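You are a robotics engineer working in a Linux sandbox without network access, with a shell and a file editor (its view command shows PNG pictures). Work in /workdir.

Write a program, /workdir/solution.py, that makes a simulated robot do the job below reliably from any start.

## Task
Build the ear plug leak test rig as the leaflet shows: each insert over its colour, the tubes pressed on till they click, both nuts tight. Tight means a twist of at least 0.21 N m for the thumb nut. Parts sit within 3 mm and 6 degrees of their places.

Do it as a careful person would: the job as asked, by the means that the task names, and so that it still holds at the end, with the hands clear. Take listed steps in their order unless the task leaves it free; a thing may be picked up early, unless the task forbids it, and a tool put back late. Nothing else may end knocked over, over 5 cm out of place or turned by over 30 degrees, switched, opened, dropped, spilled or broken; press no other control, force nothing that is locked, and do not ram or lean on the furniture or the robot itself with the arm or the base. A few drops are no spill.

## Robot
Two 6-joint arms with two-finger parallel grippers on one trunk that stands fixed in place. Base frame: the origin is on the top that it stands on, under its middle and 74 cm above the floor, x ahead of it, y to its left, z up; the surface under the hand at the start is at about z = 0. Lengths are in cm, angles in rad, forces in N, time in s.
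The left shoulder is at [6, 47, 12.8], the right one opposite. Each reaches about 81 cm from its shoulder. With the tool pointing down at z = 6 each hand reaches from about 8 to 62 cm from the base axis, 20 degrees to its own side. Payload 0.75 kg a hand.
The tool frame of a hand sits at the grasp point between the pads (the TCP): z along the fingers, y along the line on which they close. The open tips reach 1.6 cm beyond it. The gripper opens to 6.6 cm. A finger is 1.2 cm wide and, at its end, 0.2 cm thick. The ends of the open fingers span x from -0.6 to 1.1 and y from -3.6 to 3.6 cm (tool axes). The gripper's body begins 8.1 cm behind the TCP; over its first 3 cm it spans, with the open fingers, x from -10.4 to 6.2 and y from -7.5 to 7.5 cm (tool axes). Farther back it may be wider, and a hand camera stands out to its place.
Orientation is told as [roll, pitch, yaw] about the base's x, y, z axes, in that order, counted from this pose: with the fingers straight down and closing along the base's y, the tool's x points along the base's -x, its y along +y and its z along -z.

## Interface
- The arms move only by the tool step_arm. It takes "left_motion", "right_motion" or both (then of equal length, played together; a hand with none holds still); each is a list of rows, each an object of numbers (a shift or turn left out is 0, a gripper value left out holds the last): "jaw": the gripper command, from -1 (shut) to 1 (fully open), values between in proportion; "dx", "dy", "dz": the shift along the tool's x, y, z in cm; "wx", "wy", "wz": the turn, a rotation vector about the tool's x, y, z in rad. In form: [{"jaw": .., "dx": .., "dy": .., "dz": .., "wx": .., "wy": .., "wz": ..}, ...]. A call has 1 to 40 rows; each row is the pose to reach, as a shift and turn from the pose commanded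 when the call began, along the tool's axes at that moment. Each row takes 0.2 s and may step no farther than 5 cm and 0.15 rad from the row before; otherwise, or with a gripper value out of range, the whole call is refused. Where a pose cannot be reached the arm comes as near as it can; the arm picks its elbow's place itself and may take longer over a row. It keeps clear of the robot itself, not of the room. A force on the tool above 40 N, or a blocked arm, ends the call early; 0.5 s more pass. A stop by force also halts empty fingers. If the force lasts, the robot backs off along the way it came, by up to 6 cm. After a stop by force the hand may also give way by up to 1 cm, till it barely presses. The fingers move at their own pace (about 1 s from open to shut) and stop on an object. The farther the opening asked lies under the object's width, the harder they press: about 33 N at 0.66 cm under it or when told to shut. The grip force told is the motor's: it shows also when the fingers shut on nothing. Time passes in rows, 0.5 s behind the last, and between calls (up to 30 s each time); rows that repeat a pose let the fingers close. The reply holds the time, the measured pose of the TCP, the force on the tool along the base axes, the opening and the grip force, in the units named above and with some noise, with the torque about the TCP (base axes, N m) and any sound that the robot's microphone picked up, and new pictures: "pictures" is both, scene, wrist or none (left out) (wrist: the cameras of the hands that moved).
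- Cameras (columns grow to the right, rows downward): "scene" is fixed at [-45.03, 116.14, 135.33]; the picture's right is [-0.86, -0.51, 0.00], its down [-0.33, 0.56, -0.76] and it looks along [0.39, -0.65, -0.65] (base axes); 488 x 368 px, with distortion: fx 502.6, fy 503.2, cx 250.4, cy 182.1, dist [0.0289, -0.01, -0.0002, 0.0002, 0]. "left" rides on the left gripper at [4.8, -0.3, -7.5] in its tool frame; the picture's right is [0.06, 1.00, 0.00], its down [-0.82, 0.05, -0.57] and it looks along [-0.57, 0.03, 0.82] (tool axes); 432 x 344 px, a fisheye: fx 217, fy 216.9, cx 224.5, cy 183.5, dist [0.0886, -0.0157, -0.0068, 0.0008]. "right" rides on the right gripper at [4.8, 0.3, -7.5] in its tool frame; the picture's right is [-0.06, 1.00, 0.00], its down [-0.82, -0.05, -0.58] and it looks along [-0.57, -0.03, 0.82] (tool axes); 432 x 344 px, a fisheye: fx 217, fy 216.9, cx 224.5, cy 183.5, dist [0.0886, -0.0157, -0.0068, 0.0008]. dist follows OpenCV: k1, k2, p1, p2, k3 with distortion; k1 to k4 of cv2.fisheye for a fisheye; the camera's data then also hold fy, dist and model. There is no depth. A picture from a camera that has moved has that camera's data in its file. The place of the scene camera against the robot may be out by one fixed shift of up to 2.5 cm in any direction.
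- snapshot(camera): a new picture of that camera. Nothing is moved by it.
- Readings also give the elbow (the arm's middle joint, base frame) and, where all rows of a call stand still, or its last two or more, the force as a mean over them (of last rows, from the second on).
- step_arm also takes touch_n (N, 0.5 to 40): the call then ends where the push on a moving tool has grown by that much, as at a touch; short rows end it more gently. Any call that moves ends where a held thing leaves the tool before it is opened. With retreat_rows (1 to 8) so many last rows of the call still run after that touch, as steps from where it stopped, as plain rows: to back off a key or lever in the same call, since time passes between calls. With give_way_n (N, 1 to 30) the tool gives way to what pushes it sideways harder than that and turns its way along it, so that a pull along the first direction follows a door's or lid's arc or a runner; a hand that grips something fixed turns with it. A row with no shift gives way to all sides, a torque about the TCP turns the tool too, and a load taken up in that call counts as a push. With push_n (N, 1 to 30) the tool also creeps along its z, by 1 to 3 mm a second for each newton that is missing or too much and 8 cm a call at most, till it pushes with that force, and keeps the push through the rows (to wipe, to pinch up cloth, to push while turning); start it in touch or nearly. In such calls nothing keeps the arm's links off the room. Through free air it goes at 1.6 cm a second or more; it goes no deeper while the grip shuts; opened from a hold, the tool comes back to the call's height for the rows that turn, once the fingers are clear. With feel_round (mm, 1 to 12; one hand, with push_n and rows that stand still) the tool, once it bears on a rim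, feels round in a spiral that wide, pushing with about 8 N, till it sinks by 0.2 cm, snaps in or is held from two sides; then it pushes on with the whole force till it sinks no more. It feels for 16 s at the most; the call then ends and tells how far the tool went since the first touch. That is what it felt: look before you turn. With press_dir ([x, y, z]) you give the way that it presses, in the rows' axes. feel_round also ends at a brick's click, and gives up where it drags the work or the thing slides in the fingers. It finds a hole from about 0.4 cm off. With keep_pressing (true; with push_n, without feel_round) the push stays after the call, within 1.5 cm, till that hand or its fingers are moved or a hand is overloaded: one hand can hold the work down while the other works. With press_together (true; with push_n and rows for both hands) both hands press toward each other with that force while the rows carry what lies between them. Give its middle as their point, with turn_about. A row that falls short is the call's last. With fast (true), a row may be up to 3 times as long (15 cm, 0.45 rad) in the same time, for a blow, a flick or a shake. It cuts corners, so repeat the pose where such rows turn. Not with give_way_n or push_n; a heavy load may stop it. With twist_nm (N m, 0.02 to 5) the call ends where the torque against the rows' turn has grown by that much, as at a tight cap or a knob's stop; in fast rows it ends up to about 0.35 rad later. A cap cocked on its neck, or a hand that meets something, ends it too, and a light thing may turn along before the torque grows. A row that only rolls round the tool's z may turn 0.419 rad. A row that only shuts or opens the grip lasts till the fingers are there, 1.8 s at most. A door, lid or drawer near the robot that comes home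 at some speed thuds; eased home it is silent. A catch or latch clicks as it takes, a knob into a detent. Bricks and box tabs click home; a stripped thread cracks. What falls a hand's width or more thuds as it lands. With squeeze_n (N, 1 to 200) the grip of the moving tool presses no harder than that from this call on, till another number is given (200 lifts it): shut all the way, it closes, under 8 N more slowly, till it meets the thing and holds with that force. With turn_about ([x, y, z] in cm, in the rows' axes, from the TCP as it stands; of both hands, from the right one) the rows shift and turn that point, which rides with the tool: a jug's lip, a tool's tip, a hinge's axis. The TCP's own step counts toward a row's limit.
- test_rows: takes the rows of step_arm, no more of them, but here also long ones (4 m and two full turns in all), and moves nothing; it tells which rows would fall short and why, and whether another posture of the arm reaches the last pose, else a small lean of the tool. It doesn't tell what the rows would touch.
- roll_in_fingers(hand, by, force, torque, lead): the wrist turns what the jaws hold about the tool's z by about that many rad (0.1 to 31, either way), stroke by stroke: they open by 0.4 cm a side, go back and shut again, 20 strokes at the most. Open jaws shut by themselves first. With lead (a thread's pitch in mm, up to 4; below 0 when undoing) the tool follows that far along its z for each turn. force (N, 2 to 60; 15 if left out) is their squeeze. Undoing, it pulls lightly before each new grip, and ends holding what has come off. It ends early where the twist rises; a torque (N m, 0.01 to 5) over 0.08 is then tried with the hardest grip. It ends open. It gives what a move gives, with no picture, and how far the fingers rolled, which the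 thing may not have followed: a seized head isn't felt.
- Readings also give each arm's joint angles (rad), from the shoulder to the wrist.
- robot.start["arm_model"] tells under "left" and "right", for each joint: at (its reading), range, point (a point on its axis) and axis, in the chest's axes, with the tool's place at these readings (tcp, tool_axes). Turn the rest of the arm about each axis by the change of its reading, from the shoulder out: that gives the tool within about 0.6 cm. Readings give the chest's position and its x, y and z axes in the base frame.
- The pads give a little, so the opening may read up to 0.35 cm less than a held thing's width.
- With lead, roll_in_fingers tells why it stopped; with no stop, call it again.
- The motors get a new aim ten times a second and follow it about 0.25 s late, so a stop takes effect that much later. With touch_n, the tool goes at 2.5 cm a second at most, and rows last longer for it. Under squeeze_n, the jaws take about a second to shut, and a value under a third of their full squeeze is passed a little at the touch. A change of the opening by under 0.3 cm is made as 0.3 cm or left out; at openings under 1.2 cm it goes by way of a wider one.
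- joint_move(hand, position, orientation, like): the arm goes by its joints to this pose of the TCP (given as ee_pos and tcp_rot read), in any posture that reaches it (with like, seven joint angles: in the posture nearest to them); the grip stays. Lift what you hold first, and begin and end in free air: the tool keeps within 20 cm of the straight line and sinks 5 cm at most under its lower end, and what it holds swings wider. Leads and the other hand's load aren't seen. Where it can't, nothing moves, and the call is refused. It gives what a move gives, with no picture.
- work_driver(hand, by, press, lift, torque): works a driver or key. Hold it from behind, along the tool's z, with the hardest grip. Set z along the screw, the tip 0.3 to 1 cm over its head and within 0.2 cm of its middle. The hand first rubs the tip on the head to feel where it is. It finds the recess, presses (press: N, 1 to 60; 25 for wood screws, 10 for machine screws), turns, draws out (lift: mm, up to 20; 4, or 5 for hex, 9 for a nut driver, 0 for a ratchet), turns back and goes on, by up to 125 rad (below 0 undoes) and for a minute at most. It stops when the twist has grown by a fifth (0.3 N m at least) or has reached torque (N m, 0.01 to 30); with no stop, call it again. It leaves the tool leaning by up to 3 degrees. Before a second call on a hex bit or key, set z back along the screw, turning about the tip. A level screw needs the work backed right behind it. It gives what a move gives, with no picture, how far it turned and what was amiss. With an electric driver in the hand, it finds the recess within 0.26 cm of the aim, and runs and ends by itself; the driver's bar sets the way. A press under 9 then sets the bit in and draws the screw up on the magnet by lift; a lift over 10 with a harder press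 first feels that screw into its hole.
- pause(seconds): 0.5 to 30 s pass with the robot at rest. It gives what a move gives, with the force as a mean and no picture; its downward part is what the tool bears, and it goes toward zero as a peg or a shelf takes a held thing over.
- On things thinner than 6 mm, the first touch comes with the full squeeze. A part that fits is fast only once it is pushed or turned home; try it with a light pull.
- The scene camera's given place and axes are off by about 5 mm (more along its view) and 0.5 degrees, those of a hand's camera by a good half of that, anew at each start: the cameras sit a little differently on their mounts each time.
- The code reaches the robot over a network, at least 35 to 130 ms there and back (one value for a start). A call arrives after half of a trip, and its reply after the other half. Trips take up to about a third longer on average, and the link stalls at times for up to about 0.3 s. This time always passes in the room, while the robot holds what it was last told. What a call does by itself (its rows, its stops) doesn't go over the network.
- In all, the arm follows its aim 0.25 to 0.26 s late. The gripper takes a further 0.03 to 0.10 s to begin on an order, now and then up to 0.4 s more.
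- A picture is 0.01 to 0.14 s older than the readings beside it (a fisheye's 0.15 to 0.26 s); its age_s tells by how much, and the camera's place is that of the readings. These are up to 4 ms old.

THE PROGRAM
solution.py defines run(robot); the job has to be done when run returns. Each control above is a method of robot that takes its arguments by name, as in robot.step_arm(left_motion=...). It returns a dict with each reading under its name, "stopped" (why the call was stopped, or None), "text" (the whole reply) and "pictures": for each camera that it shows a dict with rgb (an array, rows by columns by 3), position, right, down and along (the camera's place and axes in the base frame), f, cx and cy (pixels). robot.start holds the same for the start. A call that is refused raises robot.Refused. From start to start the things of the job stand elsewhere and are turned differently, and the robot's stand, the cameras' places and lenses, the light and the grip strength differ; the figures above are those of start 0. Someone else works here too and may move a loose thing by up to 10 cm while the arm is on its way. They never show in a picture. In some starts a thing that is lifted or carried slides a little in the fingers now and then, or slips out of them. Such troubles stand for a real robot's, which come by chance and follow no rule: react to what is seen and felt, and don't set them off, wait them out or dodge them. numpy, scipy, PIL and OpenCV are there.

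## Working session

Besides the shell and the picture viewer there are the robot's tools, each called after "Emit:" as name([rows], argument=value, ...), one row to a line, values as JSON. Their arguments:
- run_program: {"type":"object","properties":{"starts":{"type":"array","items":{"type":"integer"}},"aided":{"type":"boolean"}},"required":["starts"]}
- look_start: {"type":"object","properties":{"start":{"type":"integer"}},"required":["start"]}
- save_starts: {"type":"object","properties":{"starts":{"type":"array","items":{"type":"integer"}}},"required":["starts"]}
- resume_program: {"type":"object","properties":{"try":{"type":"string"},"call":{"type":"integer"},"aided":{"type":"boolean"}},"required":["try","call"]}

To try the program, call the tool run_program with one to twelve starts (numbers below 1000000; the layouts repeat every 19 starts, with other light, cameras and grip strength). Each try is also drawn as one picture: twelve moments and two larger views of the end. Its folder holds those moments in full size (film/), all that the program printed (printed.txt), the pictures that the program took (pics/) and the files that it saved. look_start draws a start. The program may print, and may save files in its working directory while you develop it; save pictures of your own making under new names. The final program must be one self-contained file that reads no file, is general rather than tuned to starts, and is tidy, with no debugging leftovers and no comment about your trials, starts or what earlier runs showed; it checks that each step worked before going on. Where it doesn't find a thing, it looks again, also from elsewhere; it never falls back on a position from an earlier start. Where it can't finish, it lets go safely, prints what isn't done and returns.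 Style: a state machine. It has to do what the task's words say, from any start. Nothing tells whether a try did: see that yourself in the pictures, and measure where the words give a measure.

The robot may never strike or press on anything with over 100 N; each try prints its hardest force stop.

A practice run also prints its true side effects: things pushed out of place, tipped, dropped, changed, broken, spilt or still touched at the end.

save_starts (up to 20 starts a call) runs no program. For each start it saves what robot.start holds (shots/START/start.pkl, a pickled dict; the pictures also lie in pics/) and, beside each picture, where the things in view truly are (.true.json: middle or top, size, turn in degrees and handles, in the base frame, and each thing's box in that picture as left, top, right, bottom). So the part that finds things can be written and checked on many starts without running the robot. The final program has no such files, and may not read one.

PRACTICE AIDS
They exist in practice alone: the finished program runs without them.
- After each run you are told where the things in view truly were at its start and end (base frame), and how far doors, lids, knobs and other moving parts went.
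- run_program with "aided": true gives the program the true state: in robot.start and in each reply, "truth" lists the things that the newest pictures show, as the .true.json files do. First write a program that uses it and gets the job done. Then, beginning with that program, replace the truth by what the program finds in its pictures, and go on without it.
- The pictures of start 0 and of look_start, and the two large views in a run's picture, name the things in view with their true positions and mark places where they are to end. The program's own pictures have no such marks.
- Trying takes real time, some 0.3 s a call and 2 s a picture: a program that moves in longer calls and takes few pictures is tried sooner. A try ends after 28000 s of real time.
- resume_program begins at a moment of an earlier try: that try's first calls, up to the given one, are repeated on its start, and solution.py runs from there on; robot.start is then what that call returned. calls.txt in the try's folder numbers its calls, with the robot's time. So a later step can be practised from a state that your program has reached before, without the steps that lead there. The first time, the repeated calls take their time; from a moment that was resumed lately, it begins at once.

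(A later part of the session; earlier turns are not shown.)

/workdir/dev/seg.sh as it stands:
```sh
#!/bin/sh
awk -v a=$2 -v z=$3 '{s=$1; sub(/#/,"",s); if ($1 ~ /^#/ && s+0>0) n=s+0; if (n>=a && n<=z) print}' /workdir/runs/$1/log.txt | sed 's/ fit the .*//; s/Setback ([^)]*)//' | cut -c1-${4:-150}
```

Emit:
run_program(starts=[108,109,110,111,112,113,114,115,116,117,118,120])

```text
start 108: the program ran to its end; ended at 1799 s after 838 calls; force stops 0; side effects: none; picture: runs/072_start108/film.png
truly, at the start (base frame, cm): leak rig base middle [32.3, -2.6, 9.5], turned -91.0 degrees; drip tray middle [21.5, 5.5, 1.3], turned -96.0 degrees; deck plate middle [12.1, 30.8, 0.5], turned -15.0 degrees; canal insert middle [38.8, -29.4, 2.2], turned 108.0 degrees; canal insert middle [44.9, -0.4, 2.2], turned 162.0 degrees; canal insert middle [42.7, -8.2, 2.2], turned -65.0 degrees; clamp bar middle [39.0, -39.8, 0.6], turned 11.0 degrees; water tube middle [22.2, -19.6, 1.5], turned 12.0 degrees; water tube middle [11.3, -6.9, 1.5], turned -78.0 degrees; water tube middle [35.7, -21.7, 1.5], turned -92.0 degrees; thumb nut middle [44.1, 9.4, 0.8], turned 98.0 degrees; thumb nut middle [12.4, 9.0, 0.8], turned -10.0 degrees; teal swim shirt middle [33.3, 62.0, 3.0], its own corners (two of the hem, then the upper outer ends) [[25.6, 64.1, 0.2], [32.2, 59.1, 0.5], [32.1, 53.4, 0.1], [27.8, 70.9, 0.1]], the middle of its top edge [43.1, 59.5, 0.9], 18% lying open
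truly, at the end (base frame, cm): leak rig base middle [32.0, -2.7, 9.5], turned -93.0 degrees; drip tray middle [32.0, -2.7, 2.9], turned -93.0 degrees; deck plate middle [32.0, -2.6, 6.1], turned -93.0 degrees; canal insert middle [32.2, 2.6, 7.8], turned 144.0 degrees; canal insert middle [32.0, -2.6, 7.8], turned -162.0 degrees; canal insert middle [31.7, -7.8, 7.8], turned -53.0 degrees; clamp bar middle [32.0, -2.7, 16.4], turned 87.0 degrees; water tube middle [32.2, 2.6, 11.8], turned -152.0 degrees; water tube middle [32.0, -2.6, 11.8], turned 57.0 degrees; water tube middle [31.7, -7.8, 11.8], turned -168.0 degrees; thumb nut middle [31.5, -12.5, 17.7], turned 31.0 degrees; thumb nut middle [32.5, 7.1, 17.7], turned -60.0 degrees; teal swim shirt middle [33.3, 62.0, 3.0], its own corners (two of the hem, then the upper outer ends) [[25.6, 64.1, 0.2], [32.2, 59.1, 0.5], [32.1, 53.4, 0.1], [27.8, 70.9, 0.1]], the middle of its top edge [43.1, 59.5, 0.9], 18% lying open
left 0 real 2311 s

start 109: the program ran to its end; ended at 2306 s after 956 calls; force stops 0; side effects: none; picture: runs/072_start109/film.png
truly, at the start (base frame, cm): leak rig base middle [34.0, 2.4, 9.5], turned 101.0 degrees; drip tray middle [22.5, -9.0, 1.3], turned -90.0 degrees; deck plate middle [26.6, 20.3, 0.5], turned 176.0 degrees; canal insert middle [22.8, -38.9, 2.2], turned -82.0 degrees; canal insert middle [30.7, -18.0, 2.2], turned -23.0 degrees; canal insert middle [10.8, -3.5, 2.2], turned -160.0 degrees; clamp bar middle [43.3, -42.2, 0.6], turned -40.0 degrees; water tube middle [43.7, -24.2, 1.5], turned 152.0 degrees; water tube middle [14.3, -17.9, 1.5], turned -62.0 degrees; water tube middle [46.1, -13.8, 1.5], turned -50.0 degrees; thumb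 nut middle [28.3, 30.8, 0.8], turned -78.0 degrees; thumb nut middle [22.5, 6.7, 0.8], turned -107.0 degrees; teal swim shirt middle [33.3, 57.0, 3.0], its own corners (two of the hem, then the upper outer ends) [[25.6, 59.1, 0.2], [32.2, 54.1, 0.5], [32.1, 48.4, 0.1], [27.8, 65.9, 0.1]], the middle of its top edge [43.2, 54.5, 0.9], 18% lying open; leak rig leaflet middle [60.4, -9.0, 13.3], turned -90.0 degrees
truly, at the end (base frame, cm): leak rig base middle [33.8, 2.0, 9.5], turned 100.0 degrees; drip tray middle [33.7, 1.9, 2.9], turned -80.0 degrees; deck plate middle [33.7, 2.0, 6.1], turned 100.0 degrees; canal insert middle [34.7, -3.1, 7.8], turned 24.0 degrees; canal insert middle [33.7, 2.0, 7.8], turned 19.0 degrees; canal insert middle [32.8, 7.1, 7.8], turned -162.0 degrees; clamp bar middle [33.8, 2.0, 16.4], turned 100.0 degrees; water tube middle [33.7, 2.0, 11.8], turned -110.0 degrees; water tube middle [34.7, -3.1, 11.8], turned -120.0 degrees; water tube middle [32.8, 7.1, 11.8], turned -8.0 degrees; thumb nut middle [32.1, 11.7, 17.7], turned -136.0 degrees; thumb nut middle [35.4, -7.6, 17.7], turned 70.0 degrees; teal swim shirt middle [33.3, 57.0, 3.0], its own corners (two of the hem, then the upper outer ends) [[25.6, 59.1, 0.2], [32.2, 54.1, 0.5], [32.1, 48.4, 0.1], [27.8, 65.9, 0.1]], the middle of its top edge [43.2, 54.5, 0.9], 18% lying open
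left 0 real 2694 s
#116 search tray: the grey bar is nowhere to be seen

start 110: the program ran to its end; ended at 2267 s after 1152 calls; force stops 0; side effects: none; picture: runs/072_start110/film.png
truly, at the start (base frame, cm): leak rig base middle [33.0, -4.0, 9.5], turned -90.0 degrees; drip tray middle [23.9, -5.2, 1.3], turned -91.0 degrees; deck plate middle [41.0, 32.5, 0.5], turned -7.0 degrees; canal insert middle [20.8, -19.1, 2.2], turned 16.0 degrees; canal insert middle [13.2, -19.3, 2.2], turned 19.0 degrees; canal insert middle [45.3, 11.3, 2.2], turned -154.0 degrees; clamp bar middle [39.5, -32.3, 0.6], turned -13.0 degrees; water tube middle [12.6, -31.3, 1.5], turned -153.0 degrees; water tube middle [37.1, -23.8, 1.5], turned -77.0 degrees; water tube middle [44.3, -0.8, 1.5], turned -95.0 degrees; thumb nut middle [27.1, 14.5, 0.8], turned -55.0 degrees; thumb nut middle [15.7, 0.5, 0.8], turned -35.0 degrees; leak rig leaflet middle [60.4, -4.0, 13.3], turned -90.0 degrees
truly, at the end (base frame, cm): leak rig base middle [33.4, -4.3, 9.5], turned -91.0 degrees; drip tray middle [33.5, -4.1, 2.9], turned -91.0 degrees; deck plate middle [33.3, -4.3, 6.1], turned -91.0 degrees; canal insert middle [33.4, 0.9, 7.8], turned 6.0 degrees; canal insert middle [33.3, -4.3, 7.8], turned -31.0 degrees; canal insert middle [33.2, -9.5, 7.8], turned 157.0 degrees; clamp bar middle [33.4, -4.2, 16.4], turned 89.0 degrees; water tube middle [33.4, 0.9, 11.8], turned -152.0 degrees; water tube middle [33.3, -4.3, 11.8], turned -122.0 degrees; water tube middle [33.2, -9.5, 11.8], turned -167.0 degrees; thumb nut middle [33.1, -14.1, 17.7], turned -34.0 degrees; thumb nut middle [33.6, 5.5, 17.7], turned -85.0 degrees; teal swim shirt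 middle [33.3, 62.0, 3.0], its own corners (two of the hem, then the upper outer ends) [[25.6, 64.1, 0.2], [32.2, 59.1, 0.5], [32.1, 53.4, 0.1], [27.8, 70.9, 0.1]], the middle of its top edge [43.2, 59.5, 0.9], 18% lying open
left 0 real 2956 s
#728 seat nut: the part does not go in

start 111: the program ran to its end; ended at 1761 s after 828 calls; force stops 0; side effects: none; picture: runs/072_start111/film.png
truly, at the start (base frame, cm): leak rig base middle [31.3, -0.8, 9.5], turned -106.0 degrees; drip tray middle [12.7, 1.5, 1.3], turned 55.0 degrees; deck plate middle [30.1, 17.1, 0.5], turned 2.0 degrees; canal insert middle [37.8, -35.8, 2.2], turned -95.0 degrees; canal insert middle [18.4, -35.4, 2.2], turned -58.0 degrees; canal insert middle [23.6, 25.9, 2.2], turned -3.0 degrees; clamp bar middle [35.9, -28.6, 0.6], turned 0.0 degrees; water tube middle [26.6, -41.1, 1.5], turned 32.0 degrees; water tube middle [5.7, -21.9, 1.5], turned 90.0 degrees; water tube middle [17.0, -19.8, 1.5], turned -49.0 degrees; thumb nut middle [35.1, 27.5, 0.8], turned 171.0 degrees; thumb nut middle [11.8, 22.4, 0.8], turned -46.0 degrees; teal swim shirt middle [28.3, 62.0, 3.0], its own corners (two of the hem, then the upper outer ends) [[20.6, 64.1, 0.2], [27.2, 59.1, 0.5], [27.1, 53.4, 0.1], [22.8, 70.9, 0.1]], the middle of its top edge [38.2, 59.5, 0.9], 18% lying open
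truly, at the end (base frame, cm): leak rig base middle [31.3, -0.8, 9.5], turned -106.0 degrees; drip tray middle [31.3, -0.9, 2.9], turned 74.0 degrees; deck plate middle [31.3, -0.8, 6.1], turned -106.0 degrees; canal insert middle [32.8, 4.2, 7.8], turned -72.0 degrees; canal insert middle [31.3, -0.9, 7.8], turned -164.0 degrees; canal insert middle [29.9, -5.8, 7.8], turned -4.0 degrees; clamp bar middle [31.3, -0.7, 16.4], turned 74.0 degrees; water tube middle [32.8, 4.2, 11.8], turned -167.0 degrees; water tube middle [31.3, -0.9, 11.8], turned 44.0 degrees; water tube middle [29.9, -5.8, 11.8], turned -4.0 degrees; thumb nut middle [34.0, 8.7, 17.7], turned 99.0 degrees; thumb nut middle [28.6, -10.2, 17.7], turned 161.0 degrees; teal swim shirt middle [28.3, 62.0, 3.0], its own corners (two of the hem, then the upper outer ends) [[20.6, 64.1, 0.2], [27.2, 59.1, 0.5], [27.1, 53.4, 0.1], [22.8, 70.9, 0.1]], the middle of its top edge [38.2, 59.5, 0.9], 18% lying open
left 0 real 2282 s

start 112: the program ran to its end; ended at 1829 s after 612 calls; force stops 0; side effects: none; picture: runs/072_start112/film.png
truly, at the start (base frame, cm): leak rig base middle [27.7, -1.9, 9.5], turned -96.0 degrees; drip tray middle [14.6, -0.6, 1.3], turned -67.0 degrees; deck plate middle [29.4, 15.5, 0.5], turned 2.0 degrees; canal insert middle [9.6, -20.1, 2.2], turned -12.0 degrees; canal insert middle [34.7, -20.9, 2.2], turned -36.0 degrees; canal insert middle [16.3, -15.1, 2.2], turned 6.0 degrees; clamp bar middle [30.0, -30.3, 0.6], turned 3.0 degrees; water tube middle [42.1, -21.6, 1.5], turned 160.0 degrees; water tube middle [11.2, -31.0, 1.5], turned 55.0 degrees; water tube middle [40.1, -1.0, 1.5], turned 23.0 degrees; thumb nut middle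 [22.2, 24.8, 0.8], turned -154.0 degrees; thumb nut middle [6.9, 22.2, 0.8], turned 124.0 degrees; teal swim shirt middle [28.3, 62.0, 3.0], its own corners (two of the hem, then the upper outer ends) [[20.6, 64.1, 0.2], [27.2, 59.1, 0.5], [27.1, 53.4, 0.1], [22.8, 70.9, 0.1]], the middle of its top edge [38.2, 59.5, 0.9], 18% lying open
truly, at the end (base frame, cm): leak rig base middle [27.7, -1.9, 9.5], turned -96.0 degrees; drip tray middle [27.7, -1.8, 2.9], turned -96.0 degrees; deck plate middle [27.7, -1.9, 6.1], turned -96.0 degrees; canal insert middle [28.3, 3.3, 7.8], turned -85.0 degrees; canal insert middle [27.8, -1.9, 7.8], turned 4.0 degrees; canal insert middle [27.2, -7.1, 7.8], turned 0.0 degrees; clamp bar middle [30.0, -30.3, 0.6], turned 3.0 degrees; water tube middle [42.1, -21.6, 1.5], turned 160.0 degrees; water tube middle [11.6, -24.7, 1.5], turned 51.0 degrees; water tube middle [28.3, 3.3, 11.8], turned 96.0 degrees; thumb nut middle [22.2, 24.8, 0.8], turned -154.0 degrees; thumb nut middle [6.9, 22.2, 0.8], turned 124.0 degrees; teal swim shirt middle [28.3, 62.0, 3.0], its own corners (two of the hem, then the upper outer ends) [[20.6, 64.1, 0.2], [27.2, 59.1, 0.5], [27.1, 53.4, 0.1], [22.8, 70.9, 0.1]], the middle of its top edge [38.2, 59.5, 0.9], 18% lying open
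left 9 real 1789 s
#163 arrive deck: the arm has stopped (stopped in row 13 (left hand): the held thing lef
#183 check deck: the part is not in its place
#190 approach deck: the part is not where it was
#590 approach tube: the part is not where it was
#592 recover tube: the arm has stopped (stopped in row 6 (right hand): the arm was blocke
#596 approach tube: there is no free way for the arm
#612 finish tube: there is no free way for the arm

start 113: the program ran to its end; ended at 1714 s after 776 calls; force stops 0; side effects: none; picture: runs/072_start113/film.png
truly, at the start (base frame, cm): leak rig base middle [33.0, -9.0, 9.5], turned -90.0 degrees; drip tray middle [3.2, -28.1, 1.3], turned 49.0 degrees; deck plate middle [31.4, 14.6, 0.5], turned 23.0 degrees; canal insert middle [23.1, -10.4, 2.2], turned 69.0 degrees; canal insert middle [13.0, -3.2, 2.2], turned -12.0 degrees; canal insert middle [46.0, -1.3, 2.2], turned -176.0 degrees; clamp bar middle [36.9, -31.8, 0.6], turned -3.0 degrees; water tube middle [23.8, -44.9, 1.5], turned 167.0 degrees; water tube middle [44.5, -39.2, 1.5], turned -85.0 degrees; water tube middle [43.8, -18.8, 1.5], turned -71.0 degrees; thumb nut middle [24.4, 27.7, 0.8], turned 160.0 degrees; thumb nut middle [12.4, 3.6, 0.8], turned 144.0 degrees; teal swim shirt middle [33.3, 57.0, 3.0], its own corners (two of the hem, then the upper outer ends) [[25.6, 59.1, 0.2], [32.2, 54.1, 0.5], [32.1, 48.4, 0.1], [27.8, 65.9, 0.1]], the middle of its top edge [43.1, 54.5, 0.9], 18% lying open
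truly, at the end (base frame, cm): leak rig base middle [32.6, -7.2, 9.5], turned -92.0 degrees; drip tray middle [32.6, -7.2, 2.9], turned 88.0 degrees; deck plate middle [32.6, -7.2, 6.1], turned -92.0 degrees; canal insert middle [32.9, -2.0, 7.8], turned -19.0 degrees; canal insert middle [32.7, -7.2, 7.8], turned -12.0 degrees; canal insert middle [32.5, -12.4, 7.8], turned 45.0 degrees; clamp bar middle [32.7, -7.2, 16.4], turned 88.0 degrees; water tube middle [32.9, -2.0, 11.8], turned -153.0 degrees; water tube middle [32.7, -7.2, 11.8], turned 58.0 degrees; water tube middle [32.5, -12.4, 11.8], turned 10.0 degrees; thumb nut middle [33.0, 2.6, 17.8], turned -58.0 degrees; thumb nut middle [32.2, -16.9, 17.7], turned 25.0 degrees; teal swim shirt middle [33.3, 57.0, 3.0], its own corners (two of the hem, then the upper outer ends) [[25.6, 59.1, 0.2], [32.2, 54.1, 0.5], [32.1, 48.4, 0.1], [27.8, 65.9, 0.1]], the middle of its top edge [43.1, 54.5, 0.9], 18% lying open
left 2 real 2025 s
#755 tighten nut: no arm reaches the part on the rig

start 114: the program ran to its end; ended at 2214 s after 1113 calls; force stops 0; side effects: none; picture: runs/072_start114/film.png
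truly, at the start (base frame, cm): leak rig base middle [32.3, -1.0, 9.5], turned -80.0 degrees; drip tray middle [17.8, 3.5, 1.3], turned -78.0 degrees; deck plate middle [35.0, 16.0, 0.5], turned 0.0 degrees; canal insert middle [6.1, -7.5, 2.2], turned -169.0 degrees; canal insert middle [27.0, -17.4, 2.2], turned -14.0 degrees; canal insert middle [36.4, 26.8, 2.2], turned -58.0 degrees; clamp bar middle [41.6, -35.2, 0.6], turned 74.0 degrees; water tube middle [45.5, 7.4, 1.5], turned 37.0 degrees; water tube middle [45.1, -2.0, 1.5], turned -97.0 degrees; water tube middle [17.5, -37.2, 1.5], turned 165.0 degrees; thumb nut middle [29.2, 24.5, 0.8], turned 117.0 degrees; thumb nut middle [12.8, 17.3, 0.8], turned -146.0 degrees; teal swim shirt middle [33.3, 62.0, 3.0], its own corners (two of the hem, then the upper outer ends) [[25.6, 64.1, 0.2], [32.2, 59.1, 0.5], [32.1, 53.4, 0.1], [27.8, 70.9, 0.1]], the middle of its top edge [43.2, 59.5, 0.9], 18% lying open
truly, at the end (base frame, cm): leak rig base middle [32.0, -1.2, 9.5], turned -84.0 degrees; drip tray middle [31.9, -1.2, 2.9], turned -84.0 degrees; deck plate middle [32.0, -1.2, 6.1], turned 96.0 degrees; canal insert middle [31.4, 3.9, 7.8], turned -153.0 degrees; canal insert middle [32.0, -1.2, 7.8], turned -5.0 degrees; canal insert middle [32.6, -6.4, 7.8], turned -74.0 degrees; clamp bar middle [32.0, -1.1, 16.4], turned 96.0 degrees; water tube middle [32.0, -1.2, 11.8], turned -71.0 degrees; water tube middle [32.6, -6.4, 11.8], turned 18.0 degrees; water tube middle [31.4, 3.9, 11.8], turned -142.0 degrees; thumb nut middle [33.0, -10.9, 17.7], turned 7.0 degrees; thumb nut middle [30.9, 8.6, 17.7], turned 102.0 degrees; teal swim shirt middle [33.3, 62.0, 3.0], its own corners (two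 of the hem, then the upper outer ends) [[25.6, 64.1, 0.2], [32.2, 59.1, 0.5], [32.1, 53.4, 0.1], [27.8, 70.9, 0.1]], the middle of its top edge [43.2, 59.5, 0.9], 18% lying open
left 0 real 2942 s
#60 approach tray: the part is not where it was
#681 seat nut: the part is blocked
#818 seat nut: the part does not go in

start 115: the program ran to its end; ended at 1988 s after 930 calls; force stops 0; side effects: none; picture: runs/072_start115/film.png
truly, at the start (base frame, cm): leak rig base middle [36.8, -4.9, 9.5], turned -91.0 degrees; drip tray middle [18.8, -11.3, 1.3], turned -71.0 degrees; deck plate middle [40.7, 20.8, 0.5], turned 86.0 degrees; canal insert middle [18.7, 4.0, 2.2], turned 42.0 degrees; canal insert middle [45.1, -39.1, 2.2], turned 29.0 degrees; canal insert middle [27.9, 12.5, 2.2], turned 75.0 degrees; clamp bar middle [23.8, -28.0, 0.6], turned -22.0 degrees; water tube middle [21.2, -42.0, 1.5], turned 3.0 degrees; water tube middle [43.9, -23.6, 1.5], turned -32.0 degrees; water tube middle [33.4, -45.3, 1.5], turned -111.0 degrees; thumb nut middle [45.8, -8.2, 0.8], turned -51.0 degrees; thumb nut middle [18.8, 19.7, 0.8], turned 36.0 degrees; teal swim shirt middle [33.3, 57.0, 3.0], its own corners (two of the hem, then the upper outer ends) [[25.6, 59.1, 0.2], [32.2, 54.1, 0.5], [32.1, 48.4, 0.1], [27.8, 65.9, 0.1]], the middle of its top edge [43.2, 54.5, 0.9], 18% lying open
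truly, at the end (base frame, cm): leak rig base middle [36.4, -3.4, 9.5], turned -88.0 degrees; drip tray middle [36.3, -3.2, 2.9], turned -88.0 degrees; deck plate middle [36.3, -3.4, 6.1], turned 92.0 degrees; canal insert middle [36.1, 1.8, 7.8], turned 52.0 degrees; canal insert middle [36.3, -3.3, 7.8], turned 78.0 degrees; canal insert middle [36.5, -8.5, 7.8], turned 13.0 degrees; clamp bar middle [36.4, -3.3, 16.4], turned -88.0 degrees; water tube middle [36.3, -3.3, 11.8], turned -57.0 degrees; water tube middle [36.5, -8.5, 11.8], turned -163.0 degrees; water tube middle [36.1, 1.8, 11.8], turned 26.0 degrees; thumb nut middle [36.7, -13.2, 17.7], turned 112.0 degrees; thumb nut middle [36.1, 6.4, 17.8], turned -160.0 degrees; teal swim shirt middle [33.3, 57.0, 3.0], its own corners (two of the hem, then the upper outer ends) [[25.6, 59.1, 0.2], [32.2, 54.1, 0.5], [32.1, 48.4, 0.1], [27.8, 65.9, 0.1]], the middle of its top edge [43.2, 54.5, 0.9], 18% lying open
left 0 real 2504 s
#240 approach insert: the part is not where it was

start 116: the program ran to its end; ended at 2011 s after 915 calls; force stops 0; side effects: none; picture: runs/072_start116/film.png
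truly, at the start (base frame, cm): leak rig base middle [28.0, -4.0, 9.5], turned -90.0 degrees; drip tray middle [13.9, 4.0, 1.3], turned 46.0 degrees; deck plate middle [30.2, 20.3, 0.5], turned -19.0 degrees; canal insert middle [11.5, -15.0, 2.2], turned 68.0 degrees; canal insert middle [27.1, -37.4, 2.2], turned -77.0 degrees; canal insert middle [13.9, 24.3, 2.2], turned 111.0 degrees; clamp bar middle [28.4, -26.3, 0.6], turned -8.0 degrees; water tube middle [5.2, -25.0, 1.5], turned 164.0 degrees; water tube middle [37.6, -2.0, 1.5], turned -56.0 degrees; water tube middle [37.3, -16.2, 1.5], turned 136.0 degrees; thumb nut middle [2.5, 13.9, 0.8], turned 80.0 degrees; thumb nut middle [37.5, 10.0, 0.8], turned -15.0 degrees; leak rig leaflet middle [53.1, -3.1, 13.3], turned -90.0 degrees
truly, at the end (base frame, cm): leak rig base middle [28.0, -4.1, 9.5], turned -90.0 degrees; drip tray middle [28.1, -4.2, 2.9], turned 90.0 degrees; deck plate middle [28.0, -4.1, 6.1], turned -90.0 degrees; canal insert middle [28.0, 1.1, 7.8], turned -72.0 degrees; canal insert middle [28.0, -4.1, 7.8], turned -40.0 degrees; canal insert middle [28.0, -9.4, 7.8], turned -171.0 degrees; clamp bar middle [28.0, -4.1, 16.4], turned 90.0 degrees; water tube middle [28.0, 1.1, 11.8], turned -142.0 degrees; water tube middle [28.0, -9.4, 11.8], turned 14.0 degrees; water tube middle [28.0, -4.1, 11.8], turned -119.0 degrees; thumb nut middle [28.0, 5.7, 17.7], turned -64.0 degrees; thumb nut middle [27.9, -13.9, 17.7], turned -95.0 degrees; teal swim shirt middle [28.3, 62.0, 3.0], its own corners (two of the hem, then the upper outer ends) [[20.6, 64.1, 0.2], [27.2, 59.1, 0.5], [27.1, 53.4, 0.1], [22.8, 70.9, 0.1]], the middle of its top edge [38.1, 59.5, 0.9], 18% lying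 open
left 0 real 2534 s

start 117: the program ran to its end; ended at 1823 s after 830 calls; force stops 0; side effects: none; picture: runs/072_start117/film.png
truly, at the start (base frame, cm): leak rig base middle [26.7, -7.0, 9.5], turned -85.0 degrees; drip tray middle [21.4, 19.7, 1.3], turned 89.0 degrees; deck plate middle [37.9, 25.2, 0.5], turned -97.0 degrees; canal insert middle [39.2, -9.7, 2.2], turned 59.0 degrees; canal insert middle [13.0, -17.5, 2.2], turned -137.0 degrees; canal insert middle [39.4, -1.2, 2.2], turned 101.0 degrees; clamp bar middle [33.0, -28.5, 0.6], turned 0.0 degrees; water tube middle [33.1, -38.4, 1.5], turned -114.0 degrees; water tube middle [13.1, -4.1, 1.5], turned -76.0 degrees; water tube middle [42.1, -21.4, 1.5], turned -137.0 degrees; thumb nut middle [29.1, 20.8, 0.8], turned 135.0 degrees; thumb nut middle [13.1, 26.5, 0.8], turned -179.0 degrees; teal swim shirt middle [28.3, 62.0, 3.0], its own corners (two of the hem, then the upper outer ends) [[20.6, 64.1, 0.2], [27.2, 59.1, 0.5], [27.1, 53.4, 0.1], [22.8, 70.9, 0.1]], the middle of its top edge [38.1, 59.5, 0.9], 18% lying open
truly, at the end (base frame, cm): leak rig base middle [26.8, -7.0, 9.5], turned -86.0 degrees; drip tray middle [26.8, -7.1, 2.9], turned 94.0 degrees; deck plate middle [26.7, -7.0, 6.1], turned -86.0 degrees; canal insert middle [26.3, -1.8, 7.8], turned -43.0 degrees; canal insert middle [26.7, -7.0, 7.8], turned -145.0 degrees; canal insert middle [27.2, -12.2, 7.8], turned 81.0 degrees; clamp bar middle [26.8, -7.0, 16.4], turned 94.0 degrees; water tube middle [26.3, -1.8, 11.8], turned 32.0 degrees; water tube middle [27.2, -12.2, 11.8], turned 19.0 degrees; water tube middle [26.7, -7.0, 11.8], turned -117.0 degrees;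 thumb nut middle [26.0, 2.8, 17.7], turned -37.0 degrees; thumb nut middle [27.5, -16.8, 17.7], turned 51.0 degrees; teal swim shirt middle [28.3, 62.0, 3.0], its own corners (two of the hem, then the upper outer ends) [[20.6, 64.1, 0.2], [27.2, 59.1, 0.5], [27.1, 53.4, 0.1], [22.8, 70.9, 0.1]], the middle of its top edge [38.1, 59.5, 0.9], 18% lying open
left 0 real 2441 s

start 118: the program ran to its end; ended at 1802 s after 850 calls; force stops 0; side effects: none; picture: runs/072_start118/film.png
truly, at the start (base frame, cm): leak rig base middle [28.0, -2.6, 9.5], turned -88.0 degrees; drip tray middle [13.5, -0.4, 1.3], turned -120.0 degrees; deck plate middle [27.0, 19.7, 0.5], turned -10.0 degrees; canal insert middle [14.4, -32.0, 2.2], turned 171.0 degrees; canal insert middle [18.8, -19.4, 2.2], turned -172.0 degrees; canal insert middle [40.0, -3.5, 2.2], turned 101.0 degrees; clamp bar middle [21.3, -37.1, 0.6], turned -88.0 degrees; water tube middle [4.4, -16.7, 1.5], turned -126.0 degrees; water tube middle [39.6, 8.0, 1.5], turned -19.0 degrees; water tube middle [33.3, -32.6, 1.5], turned 33.0 degrees; thumb nut middle [14.3, 30.6, 0.8], turned 44.0 degrees; thumb nut middle [10.1, 13.7, 0.8], turned 104.0 degrees; leak rig leaflet middle [54.8, -5.0, 13.3], turned -90.0 degrees
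truly, at the end (base frame, cm): leak rig base middle [27.5, -2.6, 9.5], turned -88.0 degrees; drip tray middle [27.5, -2.6, 2.9], turned -88.0 degrees; deck plate middle [27.5, -2.5, 6.1], turned -88.0 degrees; canal insert middle [27.3, 2.7, 7.8], turned 81.0 degrees; canal insert middle [27.5, -2.5, 7.8], turned 172.0 degrees; canal insert middle [27.7, -7.7, 7.8], turned 113.0 degrees; clamp bar middle [27.5, -2.5, 16.4], turned 92.0 degrees; water tube middle [27.5, -2.5, 11.8], turned 59.0 degrees; water tube middle [27.7, -7.7, 11.8], turned 18.0 degrees; water tube middle [27.3, 2.7, 11.8], turned -149.0 degrees; thumb nut middle [27.8, -12.3, 17.7], turned 102.0 degrees; thumb nut middle [27.1, 7.2, 17.7], turned 32.0 degrees; teal swim shirt middle [28.3, 62.0, 3.0], its own corners (two of the hem, then the upper outer ends) [[20.6, 64.1, 0.2], [27.2, 59.1, 0.5], [27.1, 53.4, 0.1], [22.8, 70.9, 0.1]], the middle of its top edge [38.1, 59.5, 0.9], 18% lying open
left 0 real 2270 s

start 120: the program ran to its end; ended at 1984 s after 885 calls; force stops 0; side effects: none; picture: runs/072_start120/film.png
truly, at the start (base frame, cm): leak rig base middle [33.4, -13.7, 9.5], turned 150.0 degrees; drip tray middle [11.1, -10.5, 1.3], turned -99.0 degrees; deck plate middle [33.8, 29.4, 0.5], turned 5.0 degrees; canal insert middle [34.0, 8.9, 2.2], turned -141.0 degrees; canal insert middle [19.4, -30.7, 2.2], turned -144.0 degrees; canal insert middle [34.0, 17.0, 2.2], turned 138.0 degrees; clamp bar middle [36.2, -41.0, 0.6], turned -87.0 degrees; water tube middle [28.0, -31.8, 1.5], turned -38.0 degrees; water tube middle [44.2, -9.3, 1.5], turned 145.0 degrees; water tube middle [45.1, 6.5, 1.5], turned -96.0 degrees; thumb nut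 middle [42.2, 16.7, 0.8], turned -38.0 degrees; thumb nut middle [21.9, 13.9, 0.8], turned -58.0 degrees; leak rig leaflet middle [60.4, -9.0, 13.3], turned -90.0 degrees
truly, at the end (base frame, cm): leak rig base middle [33.0, -14.1, 9.5], turned 149.0 degrees; drip tray middle [33.1, -14.1, 2.9], turned 150.0 degrees; deck plate middle [33.0, -14.1, 6.1], turned 149.0 degrees; canal insert middle [37.5, -16.8, 7.8], turned 117.0 degrees; canal insert middle [33.0, -14.1, 7.8], turned 9.0 degrees; canal insert middle [28.5, -11.4, 7.8], turned -118.0 degrees; clamp bar middle [33.0, -14.2, 16.4], turned 150.0 degrees; water tube middle [33.0, -14.1, 11.8], turned 119.0 degrees; water tube middle [28.5, -11.4, 11.8], turned -135.0 degrees; water tube middle [37.5, -16.8, 11.8], turned 15.0 degrees; thumb nut middle [24.6, -9.2, 17.7], turned -114.0 degrees; thumb nut middle [41.5, -19.1, 17.7], turned -157.0 degrees; teal swim shirt middle [33.3, 57.0, 3.0], its own corners (two of the hem, then the upper outer ends) [[25.6, 59.1, 0.2], [32.2, 54.1, 0.5], [32.1, 48.4, 0.1], [27.8, 65.9, 0.1]], the middle of its top edge [43.1, 54.5, 0.9], 18% lying open
left 0 real 2434 s
#112 grasp deck: the arm has stopped (stopped in row 9 (right hand): the held thing lef
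```

```bash
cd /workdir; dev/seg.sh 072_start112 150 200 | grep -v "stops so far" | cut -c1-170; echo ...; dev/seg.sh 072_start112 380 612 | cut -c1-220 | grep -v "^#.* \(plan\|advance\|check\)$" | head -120
```

```text
   #152 look Btnd
#152 t454/502 grasp
   #160 look Bn
#160 t474/517 carry
   #162 look B
#162 t480/525 arrive
   #163 step_arm stopped in row 13 (left hand): the held thing left the tool; the commanded pose is now the measured one stopped in row 13 (left hand)
SETBACK : the arm has stopped (stopped in row 13 (left hand): the held thing left the tool; the commanded pose is now the measured one)
#163 t484/529 recover
   #170 look Btii
#170 t495/537 plan
#170 t495/537 check
   #173 look Bti GONE tube
   #176 look Blttiii
   #179 look Blbtii
   #183 look Blbi
SETBACK : the part is not in its place
#183 t544/569 recover
   #185 look Blbi
#185 t548/575 plan
#185 t548/575 choose
    right [28.39 -1.4   5.05] cost 1.6 0.5 tilt -7 h 19.0 5.5 [14.  6.]
#185 t548/579 approach
   #190 look Bl
SETBACK : the part is not where it was
#190 t572/595 recover
   #192 look Bl
#192 t576/599 plan
#192 t576/599 search
   #195 look Bltiii
   recognise deck [44.   4.   0.5] {0: 105} None
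   recognise deck [45.48  1.52  2.18] {85: 64} (array([45.48,  1.52,  2.18]), 'tilt 85', 1)
   #198 look Bl
...
   #381 look Bli
#381 t1267/1224 carry
   #383 look Bl
#383 t1273/1232 arrive
   #385 look l miss [[-0.13, 0.63, 15.99], [-0.64, 0.68, 15.98]] Fz -3.3
#385 t1279/1239 seat
   #396 look l miss [[-0.21, -0.18, 12.93], [0.15, -0.22, 12.92]] Fz -1.1
   #402 look l miss [[0.53, -0.43, 10.38], [0.25, -0.41, 10.29]] Fz 3.5
#413 t1345/1315 tow
#413 t1345/1315 release
   #420 look Blii
#420 t1359/1332 search
   #423 look Bli
   #426 look Bltin
   #429 look Blti
   #432 look Blin
#432 t1392/1362 choose
    right [ 10.   -19.89   2.33] cost 1.1 3.0 tilt -25 h 5.5 3.5 
#432 t1392/1364 approach
   #437 look tii
#437 t1415/1379 grasp
   #445 look ti grip d [ 0.2  0.8 -0.  -0.2  0.7  1.4]
#445 t1433/1393 carry
   #447 look Bt
#447 t1441/1401 arrive
   #449 look Blnt miss [[1.87, -0.09, 3.44]] Fz 0.3
#449 t1447/1408 seat
   #456 look Bt miss [[0.02, -0.77, 0.6]] Fz 0.3
#457 t1460/1423 release
   #464 look Blnt
#464 t1471/1435 choose
    right [ 35.02 -20.62   2.33] cost 0.7 2.7 tilt -12 h 5.5 5.0 
#464 t1471/1438 approach
   #467 look Blbtit
#467 t1483/1447 grasp
   #475 look Blbt base d 0.3 -0.2 -0.1
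#475 t1504/1463 carry
   #477 look Bt base d 0.3 -0.2 -0.0
#477 t1511/1471 arrive
   #479 look Blnt base d 0.4 0.1 -0.1 miss [[1.84, -0.21, 4.94]] Fz 0.5
#479 t1517/1478 seat
   #488 look Bnt base d 0.3 0.4 -0.1 miss [[0.91, -0.51, 0.45]] Fz -1.1
#489 t1533/1496 release
   #496 look Blnt base d -0.5 0.1 0.1
#496 t1544/1507 choose
    right [ 16.57 -14.78   2.33] cost 0.5 3.0 tilt -0 h 5.5 6.5 
#496 t1544/1508 approach
   #499 look Blbit
#499 t1555/1516 grasp
   #507 look Bb base d 0.3 -0.3 -0.1 grip d [-0.1  0.5 -0.  -1.   0.1  0.3]
#507 t1574/1532 carry
   #509 look Bltt base d 0.2 -0.2 -0.0
#509 t1581/1539 arrive
   #511 look Bltt miss [[-1.02, -1.45, 6.36]] Fz -1.9
#511 t1586/1545 seat
   #517 look Blt base d 0.4 0.1 -0.1 miss [[0.05, 0.88, 0.57]] Fz -1.8
#518 t1600/1559 release
   #525 look Bltt base d 0.2 0.3 -0.1
#525 t1611/1570 plan check the blue insert at x = -5.2
#525 t1611/1570 check check the blue insert at x = -5.2
#525 t1611/1571 advance check the blue insert at x = -5.2
#525 t1611/1571 look_ahead
#525 t1611/1574 choose
    right [38.47  1.4   1.59] cost 1.1 1.1 tilt -58 h 5.5 3.4 
#525 t1611/1579 approach
   #528 look Blt base d -0.5 0.1 0.1
#528 t1630/1591 grasp
   #536 look B grip d [-0.2 -0.2 -0.1 -0.2  0.3  0.8]
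#536 t1647/1605 carry
   #539 look Bln
#539 t1660/1619 arrive
   #541 look n base d 0.3 -0.3 -0.1 miss [[1.08, -0.89, 3.12]] Fz 0.2
#541 t1666/1626 seat
   #549 look Bn miss [[0.13, 1.3, 0.64]] Fz -1.2
#550 t1680/1642 release
   #557 look n
#557 t1691/1654 press
   #560 look Bl base d 0.4 0.1 -0.1
   #576 step_arm  heard: snap
   push 33 [-0.7 -0.1 -2.6] [-1.  -0.1 31.7] 2.56
   #586 look Bl base d 0.2 0.3 -0.1
#586 t1743/1708 plan check the orange insert at x = 0.0
#586 t1743/1708 check check the orange insert at x = 0.0
#586 t1743/1709 advance check the orange insert at x = 0.0
#586 t1743/1709 look_ahead
#586 t1743/1709 choose
    right [ 11.4  -30.82   1.55] cost 1.1 2.1 tilt -58 h 5.5 6.4 
#586 t1743/1711 approach
   #590 look b base d -0.2 0.2 0.0 GONE tube
SETBACK : the part is not where it was
#590 t1764/1726 recover
   #591 step_arm  the right upper arm leant on something, up to 35 N hardest press of base, trunk or arm so far: 35 N
   #592 step_arm stopped in row 6 (right hand): the arm was blocked (upper arm on something outside); the commanded pose is now the measured one the r
SETBACK : the arm has stopped (stopped in row 6 (right hand): the arm was blocked (upper arm on something outside); the commanded pose is now the meas
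#592 t1775/1733 recover
   #593 joint_move  the right upper arm leant on something, up to 4 N hardest press of base, trunk or arm so far: 40 N stops so far: 1
   #594 step_arm  the right upper arm leant on something, up to 20 N hardest press of base, trunk or arm so far: 40 N stops so far: 1
   #595 step_arm  hardest press of base, trunk or arm so far: 40 N stops so far: 1
   #596 step_arm  hardest press of base, trunk or arm so far: 40 N stops so far: 1
   #596 look  base d -0.6 -0.1 0.1
#596 t1785/1740 choose
    right [ 42.42 -21.26   1.55] cost 1.4 2.3 tilt 58 h 5.5 6.4 
#596 t1785/1742 approach
SETBACK : there is no free way for the arm
#596 t1785/1742 recover
   #597 step_arm  hardest press of base, trunk or arm so far: 40 N stops so far: 1
   #598 step_arm  hardest press of base, trunk or arm so far: 40 N stops so far: 1
   #598 look 
#598 t1791/1747 choose
    right [ 42.39 -21.29   1.55] cost 1.9 2.3 tilt 45 h 5.5 4.9 
#598 t1791/1748 approach
SETBACK : there is no free way for the arm
#598 t1791/1748 recover
   #599 step_arm  hardest press of base, trunk or arm so far: 40 N stops so far: 1
   #600 step_arm  hardest press of base, trunk or arm so far: 40 N stops so far: 1
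   #600 look  base d 0.2 -0.2 -0.1
#600 t1796/1752 choose
    right [ 42.34 -21.32   1.55] cost 3.0 1.9 tilt -45 h 5.5 4.9 
#600 t1796/1753 approach
SETBACK : there is no free way for the arm
```

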